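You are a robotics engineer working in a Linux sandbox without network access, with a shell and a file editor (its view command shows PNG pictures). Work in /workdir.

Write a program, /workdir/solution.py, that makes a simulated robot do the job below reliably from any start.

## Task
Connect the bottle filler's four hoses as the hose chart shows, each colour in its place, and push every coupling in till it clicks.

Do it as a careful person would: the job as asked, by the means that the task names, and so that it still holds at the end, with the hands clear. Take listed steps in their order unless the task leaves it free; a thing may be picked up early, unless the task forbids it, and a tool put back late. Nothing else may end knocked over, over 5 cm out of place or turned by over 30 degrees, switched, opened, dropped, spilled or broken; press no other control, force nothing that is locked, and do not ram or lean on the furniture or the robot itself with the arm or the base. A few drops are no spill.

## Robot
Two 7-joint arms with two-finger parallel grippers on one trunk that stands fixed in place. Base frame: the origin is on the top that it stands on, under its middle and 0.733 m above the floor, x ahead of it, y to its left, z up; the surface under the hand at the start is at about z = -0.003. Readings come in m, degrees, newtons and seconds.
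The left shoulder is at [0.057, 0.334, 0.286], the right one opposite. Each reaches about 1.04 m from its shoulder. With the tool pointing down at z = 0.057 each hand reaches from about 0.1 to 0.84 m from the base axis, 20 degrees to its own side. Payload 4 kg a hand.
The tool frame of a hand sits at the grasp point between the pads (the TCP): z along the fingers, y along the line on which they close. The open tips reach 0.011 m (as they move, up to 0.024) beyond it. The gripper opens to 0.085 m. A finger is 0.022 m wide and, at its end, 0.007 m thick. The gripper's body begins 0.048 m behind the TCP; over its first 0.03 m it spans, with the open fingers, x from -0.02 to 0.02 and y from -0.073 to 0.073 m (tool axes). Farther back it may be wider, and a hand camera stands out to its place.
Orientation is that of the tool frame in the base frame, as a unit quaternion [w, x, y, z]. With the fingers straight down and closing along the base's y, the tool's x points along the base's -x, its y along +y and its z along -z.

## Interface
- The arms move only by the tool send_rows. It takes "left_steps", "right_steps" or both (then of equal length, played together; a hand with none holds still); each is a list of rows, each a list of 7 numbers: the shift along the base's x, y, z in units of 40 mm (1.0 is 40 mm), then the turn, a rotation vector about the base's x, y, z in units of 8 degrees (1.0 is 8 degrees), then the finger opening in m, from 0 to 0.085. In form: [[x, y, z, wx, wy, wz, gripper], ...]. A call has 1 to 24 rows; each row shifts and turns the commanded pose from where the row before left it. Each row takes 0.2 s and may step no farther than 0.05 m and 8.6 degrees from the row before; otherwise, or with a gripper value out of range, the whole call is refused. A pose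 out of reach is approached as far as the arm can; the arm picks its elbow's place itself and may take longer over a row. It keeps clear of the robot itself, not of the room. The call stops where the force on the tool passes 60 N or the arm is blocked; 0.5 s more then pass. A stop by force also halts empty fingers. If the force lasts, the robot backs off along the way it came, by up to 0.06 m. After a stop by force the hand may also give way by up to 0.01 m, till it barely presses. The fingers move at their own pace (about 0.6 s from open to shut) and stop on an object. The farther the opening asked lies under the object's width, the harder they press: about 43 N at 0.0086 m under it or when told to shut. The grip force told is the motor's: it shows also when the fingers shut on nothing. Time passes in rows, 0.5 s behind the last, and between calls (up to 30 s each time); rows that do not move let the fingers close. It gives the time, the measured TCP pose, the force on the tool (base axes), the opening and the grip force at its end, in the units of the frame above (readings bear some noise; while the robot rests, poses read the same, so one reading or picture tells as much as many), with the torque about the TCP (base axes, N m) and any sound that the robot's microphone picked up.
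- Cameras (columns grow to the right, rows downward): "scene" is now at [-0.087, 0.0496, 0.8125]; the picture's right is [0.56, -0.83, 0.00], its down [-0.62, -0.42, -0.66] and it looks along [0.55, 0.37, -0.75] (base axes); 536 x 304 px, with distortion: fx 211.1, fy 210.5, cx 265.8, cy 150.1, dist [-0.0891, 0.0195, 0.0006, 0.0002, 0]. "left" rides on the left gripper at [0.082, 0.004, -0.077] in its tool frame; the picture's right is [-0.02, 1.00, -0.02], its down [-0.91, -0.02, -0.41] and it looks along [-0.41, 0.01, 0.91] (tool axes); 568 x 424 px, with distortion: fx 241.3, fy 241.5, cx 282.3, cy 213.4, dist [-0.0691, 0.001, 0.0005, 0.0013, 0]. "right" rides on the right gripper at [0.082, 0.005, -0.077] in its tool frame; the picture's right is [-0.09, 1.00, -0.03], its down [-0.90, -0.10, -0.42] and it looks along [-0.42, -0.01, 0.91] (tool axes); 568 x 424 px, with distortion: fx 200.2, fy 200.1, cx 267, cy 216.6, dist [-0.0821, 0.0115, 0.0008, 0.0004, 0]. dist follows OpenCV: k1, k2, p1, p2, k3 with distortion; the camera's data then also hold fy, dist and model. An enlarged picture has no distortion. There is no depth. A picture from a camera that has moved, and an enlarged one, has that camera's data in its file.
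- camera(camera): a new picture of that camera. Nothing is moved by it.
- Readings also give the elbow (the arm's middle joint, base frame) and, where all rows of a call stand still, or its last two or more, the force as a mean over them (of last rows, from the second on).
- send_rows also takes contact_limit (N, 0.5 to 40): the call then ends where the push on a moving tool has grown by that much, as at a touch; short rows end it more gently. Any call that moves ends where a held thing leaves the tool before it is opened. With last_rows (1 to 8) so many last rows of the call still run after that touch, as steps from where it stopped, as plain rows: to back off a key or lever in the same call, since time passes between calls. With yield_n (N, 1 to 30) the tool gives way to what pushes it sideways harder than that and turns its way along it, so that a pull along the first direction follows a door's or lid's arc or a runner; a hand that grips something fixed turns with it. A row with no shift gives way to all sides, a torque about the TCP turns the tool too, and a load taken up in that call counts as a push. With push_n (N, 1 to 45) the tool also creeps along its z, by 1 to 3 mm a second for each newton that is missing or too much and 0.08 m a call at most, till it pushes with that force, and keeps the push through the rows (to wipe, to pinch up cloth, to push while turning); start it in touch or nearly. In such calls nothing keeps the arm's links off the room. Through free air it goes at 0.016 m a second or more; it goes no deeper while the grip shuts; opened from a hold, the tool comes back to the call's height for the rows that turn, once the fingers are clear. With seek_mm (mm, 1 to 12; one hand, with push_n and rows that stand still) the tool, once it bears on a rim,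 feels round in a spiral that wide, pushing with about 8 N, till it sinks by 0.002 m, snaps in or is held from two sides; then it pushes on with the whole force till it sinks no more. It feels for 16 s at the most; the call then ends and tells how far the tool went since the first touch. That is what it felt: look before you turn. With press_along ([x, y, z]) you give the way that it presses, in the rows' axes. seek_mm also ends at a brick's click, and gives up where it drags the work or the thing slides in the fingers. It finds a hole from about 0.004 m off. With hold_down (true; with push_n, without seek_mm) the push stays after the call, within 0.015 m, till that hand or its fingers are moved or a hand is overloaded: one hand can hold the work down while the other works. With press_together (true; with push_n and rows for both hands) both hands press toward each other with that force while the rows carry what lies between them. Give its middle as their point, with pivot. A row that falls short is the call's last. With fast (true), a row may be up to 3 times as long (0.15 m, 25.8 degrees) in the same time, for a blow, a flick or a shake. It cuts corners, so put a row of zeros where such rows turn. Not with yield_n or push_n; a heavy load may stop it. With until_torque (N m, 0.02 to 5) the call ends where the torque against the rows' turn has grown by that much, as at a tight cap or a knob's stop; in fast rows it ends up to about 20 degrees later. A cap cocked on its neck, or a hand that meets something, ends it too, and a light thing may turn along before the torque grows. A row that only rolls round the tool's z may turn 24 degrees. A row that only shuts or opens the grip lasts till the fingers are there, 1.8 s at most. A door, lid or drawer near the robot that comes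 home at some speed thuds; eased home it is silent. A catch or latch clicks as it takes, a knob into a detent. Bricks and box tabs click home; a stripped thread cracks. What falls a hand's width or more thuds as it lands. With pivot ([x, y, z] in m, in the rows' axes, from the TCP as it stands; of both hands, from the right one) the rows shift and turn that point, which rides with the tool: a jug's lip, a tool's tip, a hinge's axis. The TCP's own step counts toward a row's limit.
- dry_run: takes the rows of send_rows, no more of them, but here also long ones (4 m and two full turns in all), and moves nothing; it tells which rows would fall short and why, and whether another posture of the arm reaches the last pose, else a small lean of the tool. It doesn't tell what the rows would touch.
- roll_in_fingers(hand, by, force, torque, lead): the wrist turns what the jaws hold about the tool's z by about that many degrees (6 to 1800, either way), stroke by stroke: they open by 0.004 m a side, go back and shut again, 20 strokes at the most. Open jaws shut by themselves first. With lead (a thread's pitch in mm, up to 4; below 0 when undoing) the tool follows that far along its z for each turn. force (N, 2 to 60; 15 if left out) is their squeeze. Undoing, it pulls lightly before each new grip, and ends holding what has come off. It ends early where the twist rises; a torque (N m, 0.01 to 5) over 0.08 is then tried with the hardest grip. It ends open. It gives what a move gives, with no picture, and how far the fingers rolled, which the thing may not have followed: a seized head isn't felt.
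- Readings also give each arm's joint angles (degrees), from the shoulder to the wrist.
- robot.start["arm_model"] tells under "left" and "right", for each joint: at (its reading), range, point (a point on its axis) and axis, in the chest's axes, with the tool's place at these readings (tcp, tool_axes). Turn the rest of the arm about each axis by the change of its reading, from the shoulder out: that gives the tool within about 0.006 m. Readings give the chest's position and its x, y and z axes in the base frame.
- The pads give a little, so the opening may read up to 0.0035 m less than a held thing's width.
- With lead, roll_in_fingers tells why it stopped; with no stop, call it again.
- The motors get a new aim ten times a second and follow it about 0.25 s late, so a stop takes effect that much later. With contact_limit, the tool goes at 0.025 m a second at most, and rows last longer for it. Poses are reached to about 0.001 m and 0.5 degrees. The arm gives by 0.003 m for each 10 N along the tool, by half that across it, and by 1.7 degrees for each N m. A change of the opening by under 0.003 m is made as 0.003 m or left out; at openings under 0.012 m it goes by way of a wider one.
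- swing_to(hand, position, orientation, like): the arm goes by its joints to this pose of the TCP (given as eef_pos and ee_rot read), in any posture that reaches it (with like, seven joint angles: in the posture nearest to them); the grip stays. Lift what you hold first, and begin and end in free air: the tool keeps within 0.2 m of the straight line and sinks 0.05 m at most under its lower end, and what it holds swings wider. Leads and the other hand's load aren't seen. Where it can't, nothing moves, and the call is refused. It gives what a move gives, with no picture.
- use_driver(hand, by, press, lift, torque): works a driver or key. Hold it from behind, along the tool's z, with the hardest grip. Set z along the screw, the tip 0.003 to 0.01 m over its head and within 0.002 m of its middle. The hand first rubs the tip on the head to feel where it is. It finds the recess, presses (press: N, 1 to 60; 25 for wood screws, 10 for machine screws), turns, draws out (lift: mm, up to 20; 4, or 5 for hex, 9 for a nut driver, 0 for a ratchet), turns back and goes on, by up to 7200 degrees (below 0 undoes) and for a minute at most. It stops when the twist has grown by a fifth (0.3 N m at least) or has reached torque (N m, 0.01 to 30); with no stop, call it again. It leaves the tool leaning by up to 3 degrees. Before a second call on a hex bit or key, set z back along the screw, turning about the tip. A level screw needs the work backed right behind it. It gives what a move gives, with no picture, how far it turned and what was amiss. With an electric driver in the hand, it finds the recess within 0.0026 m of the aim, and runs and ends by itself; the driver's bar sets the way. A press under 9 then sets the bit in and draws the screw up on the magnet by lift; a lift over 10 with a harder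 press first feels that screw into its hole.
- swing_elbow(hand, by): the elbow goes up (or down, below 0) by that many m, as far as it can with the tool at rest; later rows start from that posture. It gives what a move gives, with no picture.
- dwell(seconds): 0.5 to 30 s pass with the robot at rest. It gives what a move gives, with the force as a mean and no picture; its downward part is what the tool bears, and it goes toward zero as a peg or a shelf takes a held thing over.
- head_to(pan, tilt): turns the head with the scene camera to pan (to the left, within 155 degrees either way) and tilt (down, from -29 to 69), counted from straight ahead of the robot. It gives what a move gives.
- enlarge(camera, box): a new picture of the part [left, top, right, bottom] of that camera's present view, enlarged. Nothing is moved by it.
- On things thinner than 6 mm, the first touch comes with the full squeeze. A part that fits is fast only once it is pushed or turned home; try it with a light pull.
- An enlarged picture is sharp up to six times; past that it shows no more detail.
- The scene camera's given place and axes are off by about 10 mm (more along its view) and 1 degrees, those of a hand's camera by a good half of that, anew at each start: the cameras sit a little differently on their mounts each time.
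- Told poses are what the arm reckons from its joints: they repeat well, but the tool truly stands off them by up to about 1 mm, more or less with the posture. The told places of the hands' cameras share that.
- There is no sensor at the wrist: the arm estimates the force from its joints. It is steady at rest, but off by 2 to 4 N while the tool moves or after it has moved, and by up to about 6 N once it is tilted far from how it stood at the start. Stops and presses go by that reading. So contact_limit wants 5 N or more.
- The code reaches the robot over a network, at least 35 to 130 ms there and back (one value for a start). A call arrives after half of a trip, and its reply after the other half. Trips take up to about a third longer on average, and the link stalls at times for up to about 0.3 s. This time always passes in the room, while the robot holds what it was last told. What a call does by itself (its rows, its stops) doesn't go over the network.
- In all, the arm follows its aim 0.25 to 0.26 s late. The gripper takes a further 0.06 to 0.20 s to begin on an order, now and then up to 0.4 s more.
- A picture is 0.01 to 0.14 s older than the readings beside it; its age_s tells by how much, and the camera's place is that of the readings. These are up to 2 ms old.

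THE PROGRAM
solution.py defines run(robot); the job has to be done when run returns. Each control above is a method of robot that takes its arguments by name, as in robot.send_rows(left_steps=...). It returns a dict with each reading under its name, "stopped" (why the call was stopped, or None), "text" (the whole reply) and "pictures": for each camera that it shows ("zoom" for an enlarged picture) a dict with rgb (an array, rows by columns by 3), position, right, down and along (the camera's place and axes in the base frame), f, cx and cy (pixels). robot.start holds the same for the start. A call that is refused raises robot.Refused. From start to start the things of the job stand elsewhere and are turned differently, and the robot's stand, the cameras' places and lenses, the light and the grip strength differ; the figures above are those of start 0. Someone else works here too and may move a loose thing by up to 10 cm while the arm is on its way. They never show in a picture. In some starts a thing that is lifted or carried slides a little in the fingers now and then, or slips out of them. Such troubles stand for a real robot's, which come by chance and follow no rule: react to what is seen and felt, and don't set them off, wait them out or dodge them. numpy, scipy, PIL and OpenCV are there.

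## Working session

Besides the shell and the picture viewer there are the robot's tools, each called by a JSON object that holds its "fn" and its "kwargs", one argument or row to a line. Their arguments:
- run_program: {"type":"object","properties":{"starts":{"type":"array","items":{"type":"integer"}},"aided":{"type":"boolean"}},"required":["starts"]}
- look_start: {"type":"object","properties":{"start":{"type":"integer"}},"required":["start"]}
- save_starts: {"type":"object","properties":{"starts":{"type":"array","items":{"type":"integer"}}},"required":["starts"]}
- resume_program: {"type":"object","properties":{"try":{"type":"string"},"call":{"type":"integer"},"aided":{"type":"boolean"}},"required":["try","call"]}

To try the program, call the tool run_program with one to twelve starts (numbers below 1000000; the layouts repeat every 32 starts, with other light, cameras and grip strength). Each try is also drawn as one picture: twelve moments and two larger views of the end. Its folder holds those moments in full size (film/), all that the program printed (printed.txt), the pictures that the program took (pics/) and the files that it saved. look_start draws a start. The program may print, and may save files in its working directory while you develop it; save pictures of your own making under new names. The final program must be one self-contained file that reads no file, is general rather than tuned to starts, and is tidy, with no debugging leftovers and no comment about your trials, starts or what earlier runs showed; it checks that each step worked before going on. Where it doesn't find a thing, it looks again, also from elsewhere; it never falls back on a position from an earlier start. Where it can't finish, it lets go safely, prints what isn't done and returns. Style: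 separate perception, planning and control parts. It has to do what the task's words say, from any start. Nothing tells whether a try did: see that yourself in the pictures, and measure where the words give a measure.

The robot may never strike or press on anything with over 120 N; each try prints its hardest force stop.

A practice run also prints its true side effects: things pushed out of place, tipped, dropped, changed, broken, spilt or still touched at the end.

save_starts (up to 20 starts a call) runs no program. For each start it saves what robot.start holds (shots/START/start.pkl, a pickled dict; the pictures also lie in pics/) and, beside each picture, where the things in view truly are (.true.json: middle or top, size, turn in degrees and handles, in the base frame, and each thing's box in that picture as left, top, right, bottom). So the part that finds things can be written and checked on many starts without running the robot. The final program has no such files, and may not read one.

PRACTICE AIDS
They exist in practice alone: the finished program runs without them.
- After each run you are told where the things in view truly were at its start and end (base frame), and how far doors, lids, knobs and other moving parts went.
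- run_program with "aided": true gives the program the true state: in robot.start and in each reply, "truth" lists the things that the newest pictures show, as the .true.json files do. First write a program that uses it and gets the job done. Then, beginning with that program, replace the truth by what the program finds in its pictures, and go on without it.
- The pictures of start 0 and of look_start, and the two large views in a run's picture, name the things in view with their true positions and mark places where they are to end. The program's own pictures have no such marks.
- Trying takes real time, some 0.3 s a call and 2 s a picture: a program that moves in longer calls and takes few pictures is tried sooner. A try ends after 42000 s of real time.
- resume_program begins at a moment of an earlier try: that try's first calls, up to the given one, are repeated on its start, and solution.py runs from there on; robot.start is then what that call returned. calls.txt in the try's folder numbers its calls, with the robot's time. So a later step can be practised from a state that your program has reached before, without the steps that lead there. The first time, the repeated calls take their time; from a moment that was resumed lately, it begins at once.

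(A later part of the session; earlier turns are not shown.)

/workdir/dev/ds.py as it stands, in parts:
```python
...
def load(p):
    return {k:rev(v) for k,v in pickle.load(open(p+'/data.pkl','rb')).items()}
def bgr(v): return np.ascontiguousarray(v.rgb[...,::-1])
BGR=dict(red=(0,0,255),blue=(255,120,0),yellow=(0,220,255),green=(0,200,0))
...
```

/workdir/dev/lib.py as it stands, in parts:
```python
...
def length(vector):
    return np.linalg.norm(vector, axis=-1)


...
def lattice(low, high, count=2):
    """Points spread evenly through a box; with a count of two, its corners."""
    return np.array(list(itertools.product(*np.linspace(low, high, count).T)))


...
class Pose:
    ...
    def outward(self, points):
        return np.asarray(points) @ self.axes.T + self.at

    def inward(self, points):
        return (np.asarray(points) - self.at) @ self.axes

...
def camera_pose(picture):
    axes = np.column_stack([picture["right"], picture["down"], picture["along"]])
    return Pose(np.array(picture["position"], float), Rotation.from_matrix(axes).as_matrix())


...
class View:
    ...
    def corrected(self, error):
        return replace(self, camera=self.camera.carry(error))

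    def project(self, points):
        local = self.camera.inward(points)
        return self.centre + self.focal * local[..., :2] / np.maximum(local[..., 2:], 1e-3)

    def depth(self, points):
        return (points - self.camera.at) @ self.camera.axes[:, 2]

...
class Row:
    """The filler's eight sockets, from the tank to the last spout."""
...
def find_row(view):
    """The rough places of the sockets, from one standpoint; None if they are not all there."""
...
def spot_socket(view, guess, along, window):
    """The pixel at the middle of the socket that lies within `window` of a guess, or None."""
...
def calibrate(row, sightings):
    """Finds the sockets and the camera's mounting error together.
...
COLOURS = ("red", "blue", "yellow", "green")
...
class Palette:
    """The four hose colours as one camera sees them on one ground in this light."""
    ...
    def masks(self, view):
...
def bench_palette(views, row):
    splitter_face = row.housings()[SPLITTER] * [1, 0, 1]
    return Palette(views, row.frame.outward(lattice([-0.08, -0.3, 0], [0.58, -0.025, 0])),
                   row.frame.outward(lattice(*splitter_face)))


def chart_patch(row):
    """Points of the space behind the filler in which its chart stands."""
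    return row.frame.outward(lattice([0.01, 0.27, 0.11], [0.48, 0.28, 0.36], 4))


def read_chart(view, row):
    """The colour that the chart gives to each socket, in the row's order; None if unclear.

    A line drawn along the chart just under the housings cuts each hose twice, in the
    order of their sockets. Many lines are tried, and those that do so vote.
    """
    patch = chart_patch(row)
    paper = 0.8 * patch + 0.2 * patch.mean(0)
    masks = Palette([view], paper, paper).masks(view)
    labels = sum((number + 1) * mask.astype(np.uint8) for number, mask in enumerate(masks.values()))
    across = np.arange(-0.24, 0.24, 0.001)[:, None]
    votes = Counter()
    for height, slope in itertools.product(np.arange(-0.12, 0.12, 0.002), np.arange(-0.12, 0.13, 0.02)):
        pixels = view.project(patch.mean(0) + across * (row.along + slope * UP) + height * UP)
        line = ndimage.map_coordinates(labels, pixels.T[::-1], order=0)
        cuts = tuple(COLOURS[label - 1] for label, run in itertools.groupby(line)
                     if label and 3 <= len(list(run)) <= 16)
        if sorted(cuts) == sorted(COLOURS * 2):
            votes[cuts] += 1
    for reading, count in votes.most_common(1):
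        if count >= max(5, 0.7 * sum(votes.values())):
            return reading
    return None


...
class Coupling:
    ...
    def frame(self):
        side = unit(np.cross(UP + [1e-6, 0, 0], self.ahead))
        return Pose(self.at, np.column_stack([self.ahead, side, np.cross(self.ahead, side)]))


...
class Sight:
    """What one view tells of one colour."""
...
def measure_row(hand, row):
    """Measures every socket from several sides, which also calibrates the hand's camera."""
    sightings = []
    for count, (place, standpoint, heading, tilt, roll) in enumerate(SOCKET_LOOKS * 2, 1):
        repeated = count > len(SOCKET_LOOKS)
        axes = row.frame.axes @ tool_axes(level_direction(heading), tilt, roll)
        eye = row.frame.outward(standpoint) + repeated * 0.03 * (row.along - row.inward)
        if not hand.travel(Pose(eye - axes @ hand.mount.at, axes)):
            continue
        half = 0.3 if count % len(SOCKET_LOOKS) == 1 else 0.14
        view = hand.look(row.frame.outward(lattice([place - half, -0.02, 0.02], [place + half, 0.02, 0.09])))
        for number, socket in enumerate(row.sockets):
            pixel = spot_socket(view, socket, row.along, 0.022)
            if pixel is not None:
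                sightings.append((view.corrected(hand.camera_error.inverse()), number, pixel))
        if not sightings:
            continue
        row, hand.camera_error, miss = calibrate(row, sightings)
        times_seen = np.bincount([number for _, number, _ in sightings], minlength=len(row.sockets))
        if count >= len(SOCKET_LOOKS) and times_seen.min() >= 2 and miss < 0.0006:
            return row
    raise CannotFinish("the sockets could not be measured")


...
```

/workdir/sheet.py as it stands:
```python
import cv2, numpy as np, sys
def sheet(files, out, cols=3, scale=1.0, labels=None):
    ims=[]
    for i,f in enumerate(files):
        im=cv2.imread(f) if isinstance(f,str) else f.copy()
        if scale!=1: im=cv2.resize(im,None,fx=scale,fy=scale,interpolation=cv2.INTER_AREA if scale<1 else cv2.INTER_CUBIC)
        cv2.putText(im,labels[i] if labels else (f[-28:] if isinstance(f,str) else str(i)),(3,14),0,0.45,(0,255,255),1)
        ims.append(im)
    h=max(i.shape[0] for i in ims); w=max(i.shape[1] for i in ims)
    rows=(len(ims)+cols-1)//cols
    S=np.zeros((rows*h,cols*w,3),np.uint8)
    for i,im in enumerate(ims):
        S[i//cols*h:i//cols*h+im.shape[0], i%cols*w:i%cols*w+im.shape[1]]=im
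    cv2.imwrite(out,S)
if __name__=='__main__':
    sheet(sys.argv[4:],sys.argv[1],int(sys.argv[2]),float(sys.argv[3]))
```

View /workdir/tmp/b.png

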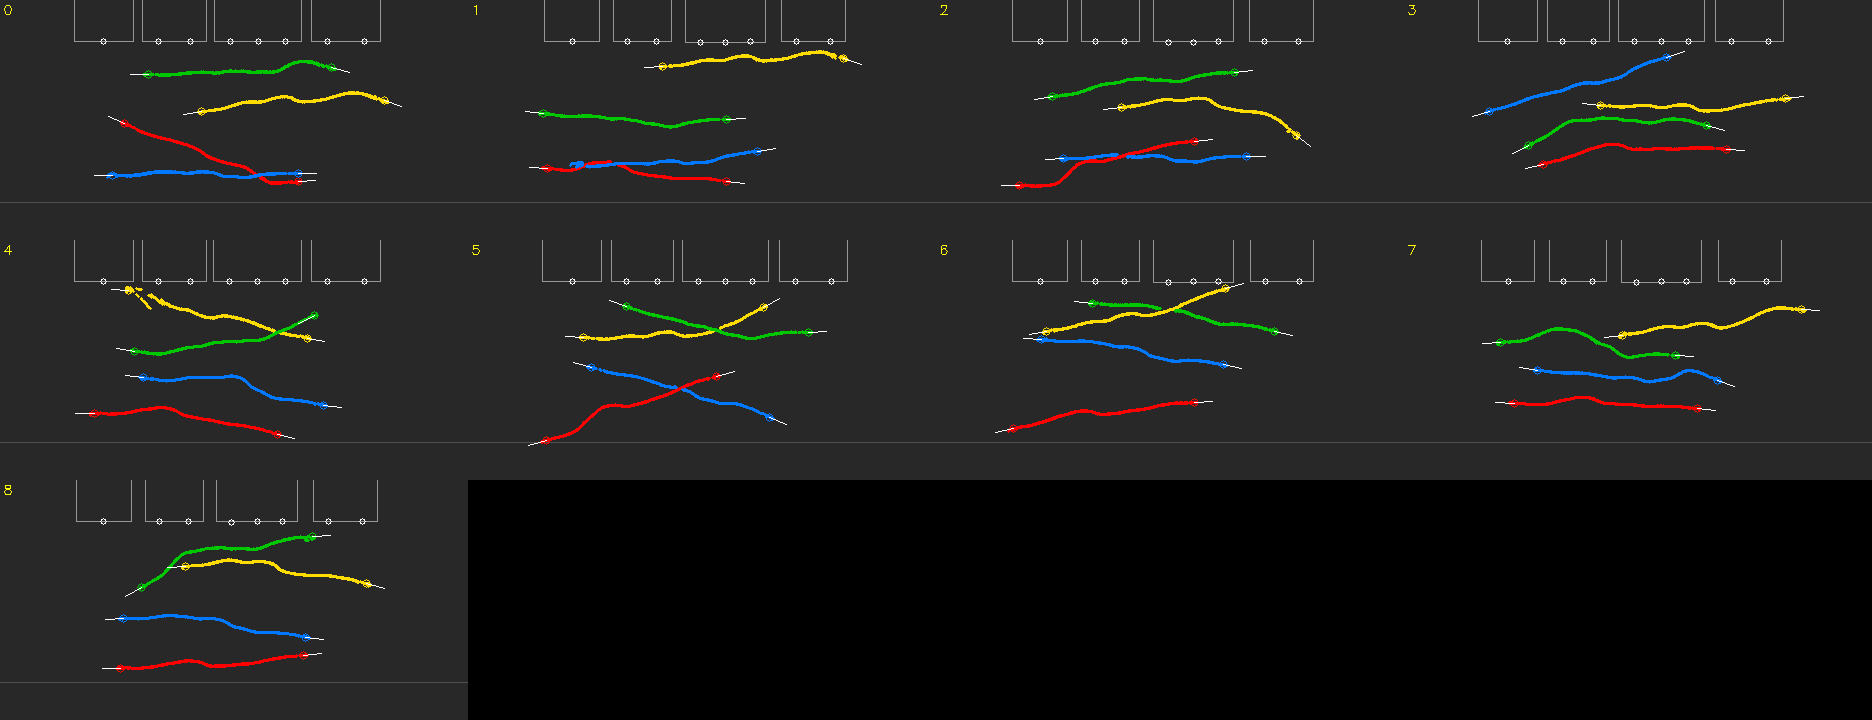

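```bash
cd /workdir && cat > tmp/t.py <<'EOF'
import sys; sys.path.insert(0,'/workdir/dev')
from ds import *
A=[]
for d in sorted(glob.glob('runs/015_*')):
    D=load(d); v=D['looks'][9]
    c=v.camera.outward(lattice([-0.2,-0.3,0.5],[0.2,0.05,0.5])); pal=Palette([v],c,c); m=pal.masks(v)
    im=bgr(v); o=np.zeros_like(im)
    for k in m: o[m[k]]=BGR[k]
    A.append(cv2.resize(np.vstack([im,o[:int(len(o)*.75)]]),(300,300),interpolation=cv2.INTER_AREA))
sheet(A,'tmp/b.png',6,1)
EOF
python3 tmp/t.py; grep ^cal runs/015_start163/log.txt; grep -h age_s runs/015_start163/pics/0[012]*zoom.json | head -3 | cut -c1-600; python3 -c "
import json
for s in (163,165,169): j=json.load(open(f'/workdir/runs/015_start{s}/pics/000_right.json')); print(j)"
```

```text
cal [1 1 1 1 1 1 1 1] 0.0 [0.     0.0003 0.0001] [ 0.2828  0.1115 -0.0047] 0.996
cal [2 2 2 1 1 1 1 1] 0.02 [-0.0027 -0.0001 -0.0012] [ 0.2844  0.1075 -0.0099] 1.01
cal [3 3 3 1 1 1 1 1] 0.26 [-0.0026  0.0133 -0.0086] [0.2889 0.1064 0.0078] 1.006
cal [3 4 4 2 1 1 1 1] 0.22 [ 0.0028 -0.0033 -0.005 ] [ 0.2911  0.0954 -0.0054] 0.992
cal [3 4 4 3 2 2 2 2] 0.21 [ 0.0016 -0.0019 -0.0037] [ 0.2908  0.0956 -0.005 ] 0.984
cal [3 4 4 3 3 3 3 3] 0.36 [-0.0001  0.     -0.0029] [ 0.2922  0.0961 -0.005 ] 0.983
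cal [3 4 5 4 4 4 4 3] 0.47 [ 0.0003 -0.     -0.003 ] [ 0.2919  0.0966 -0.0041] 0.98
cal [3 5 6 5 5 4 4 3] 0.45 [ 0.0003 -0.0007 -0.0032] [ 0.292   0.0964 -0.0044] 0.981
{"position": [0.542, -0.1859, 0.3479], "right": [-0.9997, -0.0208, -0.0116], "down": [-0.0215, 0.5831, 0.8121], "along": [-0.0101, 0.8121, -0.5834], "f": 537.8, "cx": 731.3, "cy": 306.3, "age_s": 0.053}
{"position": [0.542, -0.1859, 0.3478], "right": [-0.9997, -0.0208, -0.0116], "down": [-0.0215, 0.5831, 0.8121], "along": [-0.0102, 0.8121, -0.5833], "f": 589.3, "cx": 281.4, "cy": 303.8, "age_s": 0.046}
{"position": [0.542, -0.1858, 0.3478], "right": [-0.9997, -0.0208, -0.0116], "down": [-0.0215, 0.583, 0.8121], "along": [-0.0102, 0.8121, -0.5833], "f": 534.3, "cx": -166.8, "cy": 306.6, "age_s": 0.039}
{'position': [0.276, -0.1278, 0.4916], 'right': [-0.0231, 0.9997, 0.0052], 'down': [0.8755, 0.0177, 0.4828], 'along': [0.4825, 0.0157, -0.8757], 'f': 254.1, 'cx': 283.1, 'cy': 218.0, 'fy': 254.7, 'dist': [-0.0675, -0.0008, 0.0011, -0.0006, 0], 'model': 'radial', 'age_s': 0.046}
{'position': [0.2441, -0.1875, 0.4834], 'right': [0.0856, 0.9949, 0.0539], 'down': [0.8711, -0.1009, 0.4806], 'along': [0.4835, 0.0058, -0.8753], 'f': 187.3, 'cx': 277.3, 'cy': 208.6, 'fy': 187.6, 'dist': [-0.0832, 0.028, 0.0003, 0.0005, 0], 'model': 'radial', 'age_s': 0.032}
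{'position': [0.3283, -0.2107, 0.4721], 'right': [0.1006, 0.9949, 0.0005], 'down': [0.9246, -0.0937, 0.3693], 'along': [0.3674, -0.0367, -0.9294], 'f': 211.2, 'cx': 273.8, 'cy': 205.0, 'fy': 210.7, 'dist': [-0.0706, 0.0133, -0.0006, 0.0006, 0], 'model': 'radial', 'age_s': 0.027}
```

View /workdir/tmp/b.png

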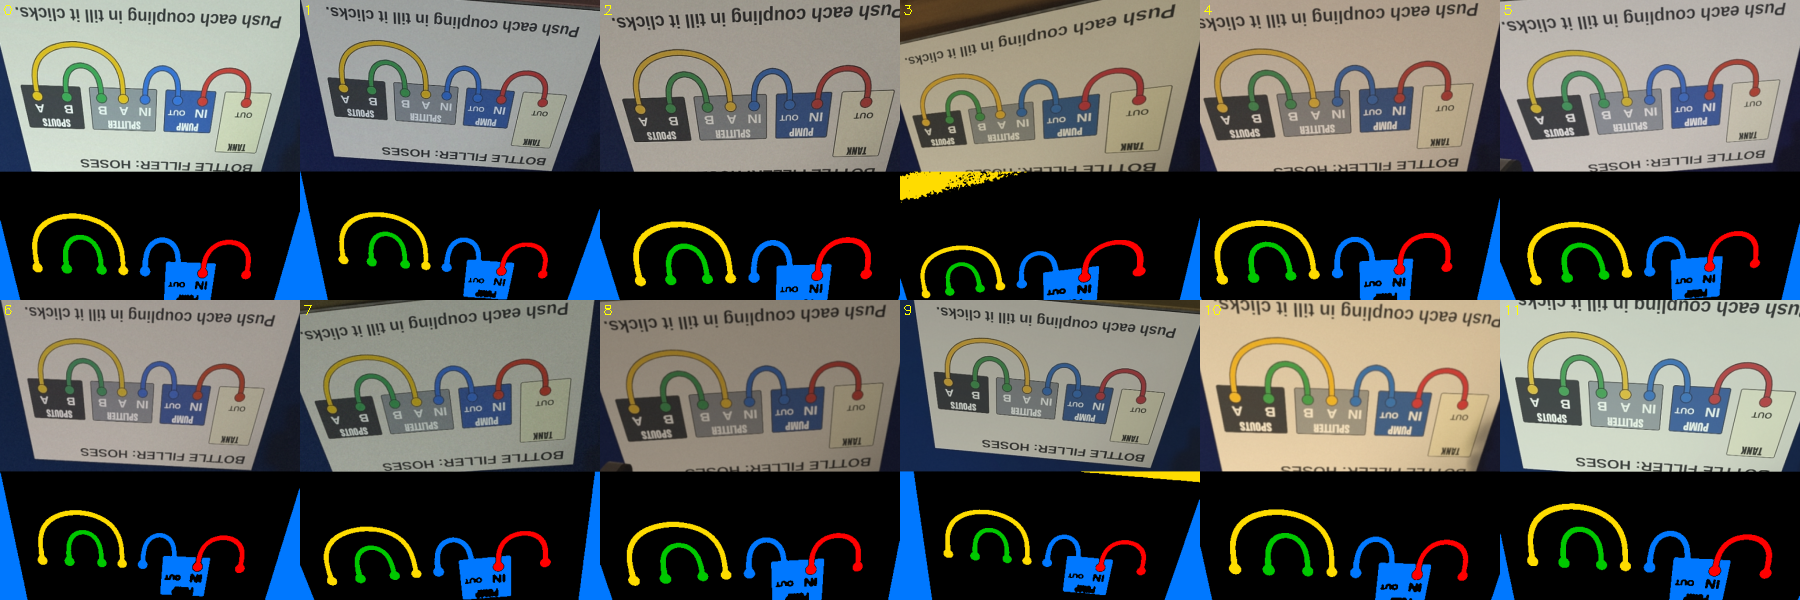

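```bash
cd /workdir && python3 - <<'EOF'
p='/workdir/src/c_2chart.py'
s=open(p).read()
s=s.replace('''        cuts = tuple(COLOURS[label - 1] for label, run in itertools.groupby(line)
                     if label and 3 <= len(list(run)) <= 16)
''','''        runs = [(label, len(list(run))) for label, run in itertools.groupby(line)]
        bare = [not label and count >= 9 for label, count in runs]
        cuts = tuple(COLOURS[label - 1] for (label, count), before, behind in zip(runs[1:], bare, bare[2:])
                     if before and behind and 3 <= count <= 18)
''').replace("lattice([0.01, 0.27, 0.11], [0.48, 0.28, 0.36], 4)","lattice([-0.03, 0.27, 0.11], [0.52, 0.28, 0.36], 4)").replace("0.8 * patch + 0.2 *","0.7 * patch + 0.3 *").replace("np.arange(-0.24, 0.24, 0.001)","np.arange(-0.27, 0.27, 0.001)")
open(p,'w').write(s)
EOF
cat src/[a-z]_*.py > dev/lib.py
cat > tmp/t.py <<'EOF'
import sys; sys.path.insert(0,'/workdir/dev')
from ds import *
import lib
class C(Counter):
    def most_common(s,n): print(list(s.values()),end=' '); return super().most_common(n)
lib.Counter=C
for d in sorted(glob.glob('runs/015_*')):
    D=load(d); row=Row(D['sockets']) if 'sockets' in D else find_row(D['looks'][1])
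    print(''.join(c[0] for c in read_chart(D['looks'][9],row) or '-'),end='; ')
import json
d='runs/015_start163'; D=load(d); row=Row(D['sockets'])
raw=[json.load(open(f)) for f in sorted(glob.glob(d+'/pics/*zoom.json'))]
S=[];K=[]
for k,v in enumerate(D['looks'][1:9]):
    js=[j for j in raw if length(np.array(j['position'])-v.camera.at)<0.02 and length(np.array(j['along'])-v.camera.axes[:,2])<0.05]
    r=replace(v,camera=camera_pose(js[0]))
    for i in range(8):
        p=spot_socket(v,row.sockets[i],row.along,0.022)
        if p is not None: S.append((r,i,p)); K.append(k)
row,e,m=calibrate(row,S); print(m)
for k in range(8): print(k,[(i,((v.corrected(e).project(row.sockets[i])-p)*v.depth(row.sockets[i])/v.focal*1000).round(1).tolist()) for (v,i,p),kk in zip(S,K) if kk==k])
print((row.frame.inward(row.sockets).T*1000).round(1))
EOF
python3 tmp/t.py
```

```text
[4, 2] -; [114] rrbbyggy; [43] rrbbyggy; [] -; [38, 4] rrbbyggy; [] -; [121] rrbbyggy; [58, 7] rrbbyggy; [31, 4] rrbbyggy; [117] rrbbyggy; [75, 6] rrbbyggy; [48, 5] rrbbyggy; 0.0004363563178786554
0 [(0, [-0.0, -0.4]), (1, [0.1, -0.5]), (2, [0.1, -0.3]), (3, [0.3, -0.1]), (4, [0.1, -0.1]), (5, [-0.1, -0.2]), (6, [-0.2, -0.4]), (7, [0.1, -0.5])]
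1 [(0, [0.1, -0.0]), (1, [0.2, -0.6]), (2, [0.2, -0.6])]
2 [(0, [-0.4, 1.2]), (1, [-0.7, 1.4]), (2, [-1.0, 1.9])]
3 [(0, [-0.0, -0.4]), (1, [0.2, -0.1]), (2, [0.4, 0.3]), (3, [0.1, 1.0])]
4 [(3, [-0.5, -0.1]), (4, [-0.2, -0.1]), (5, [-0.2, -0.0]), (6, [-0.3, 0.1]), (7, [-0.2, 0.1])]
5 [(4, [-0.3, 0.3]), (5, [-0.3, 0.3]), (6, [-0.2, 0.4]), (7, [0.0, 0.6])]
6 [(2, [0.3, -0.4]), (3, [0.7, -0.1]), (4, [0.8, 0.1]), (5, [0.7, -0.0]), (6, [0.8, -0.1])]
7 [(1, [-0.1, 0.1]), (2, [-0.2, -0.1]), (3, [-0.1, -0.1]), (4, [-0.0, -0.4])]
[[ -0.  104.9 166.4 243.1 296.2 349.2 430.2 501.1]
 [ -0.5  -0.1   0.3   1.   -0.1  -0.3  -0.4   0. ]
 [ 53.4  52.8  52.5  52.6  53.5  53.4  53.1  52.4]]
```

```bash
cd /workdir && python3 - <<'EOF'
p='/workdir/src/c_2chart.py'
s=open(p).read()
s=s.replace("pixels.T[::-1], order=0)","pixels.T[::-1], order=0, mode=\"nearest\")")
open(p,'w').write(s)
EOF
sed -i 's/miss < 0.0006/miss < 0.001/' src/h_1setup.py; cat src/[a-z]_*.py > dev/lib.py; python3 tmp/t.py | head -1; cat > tmp/t2.py <<'EOF'
import sys; sys.path.insert(0,'/workdir/dev')
from ds import *
A=[]
for s,col,x in ((167,'blue',0.342),(175,'yellow',0.319),(175,'green',0.677),(163,'red',0.688)):
    D=load(f'runs/015_start{s}'); row=Row(D['sockets'])
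    pal=bench_palette(D['survey'],row)
    t=[t for t in D['truth'].values() if t['name']==col+' hose coupling' and abs(t['centre'][0]-x)<0.01][0]
    for v in D['survey']:
        si=Sight(v,pal.masks(v),col,row); p=v.project(np.array(t['centre'])); k=300/(0.12*v.focal/v.depth(np.array(t['centre'])))
        W=np.array([[k,0,150-k*p[0]],[0,k,80-k*p[1]]]); im=cv2.warpAffine(bgr(v)*v.clear[...,None],W,(300,160),flags=cv2.INTER_CUBIC); ins=cv2.warpAffine(si.inset,W,(300,160))
        cs,_=cv2.findContours((ins>0).astype(np.uint8),cv2.RETR_LIST,cv2.CHAIN_APPROX_NONE); cv2.drawContours(im,cs,-1,(255,0,255),1); A.append(im)
sheet(A,'tmp/b.png',6,1,['']*len(A))
EOF
python3 tmp/t2.py
```

```text
[117] rrbbyggy; [117] rrbbyggy; [125] rrbbyggy; [121] rrbbyggy; [123] rrbbyggy; [121] rrbbyggy; [121] rrbbyggy; [125] rrbbyggy; [121, 1] rrbbyggy; [117] rrbbyggy; [126] rrbbyggy; [120] rrbbyggy; 0.0004363563178786554
```

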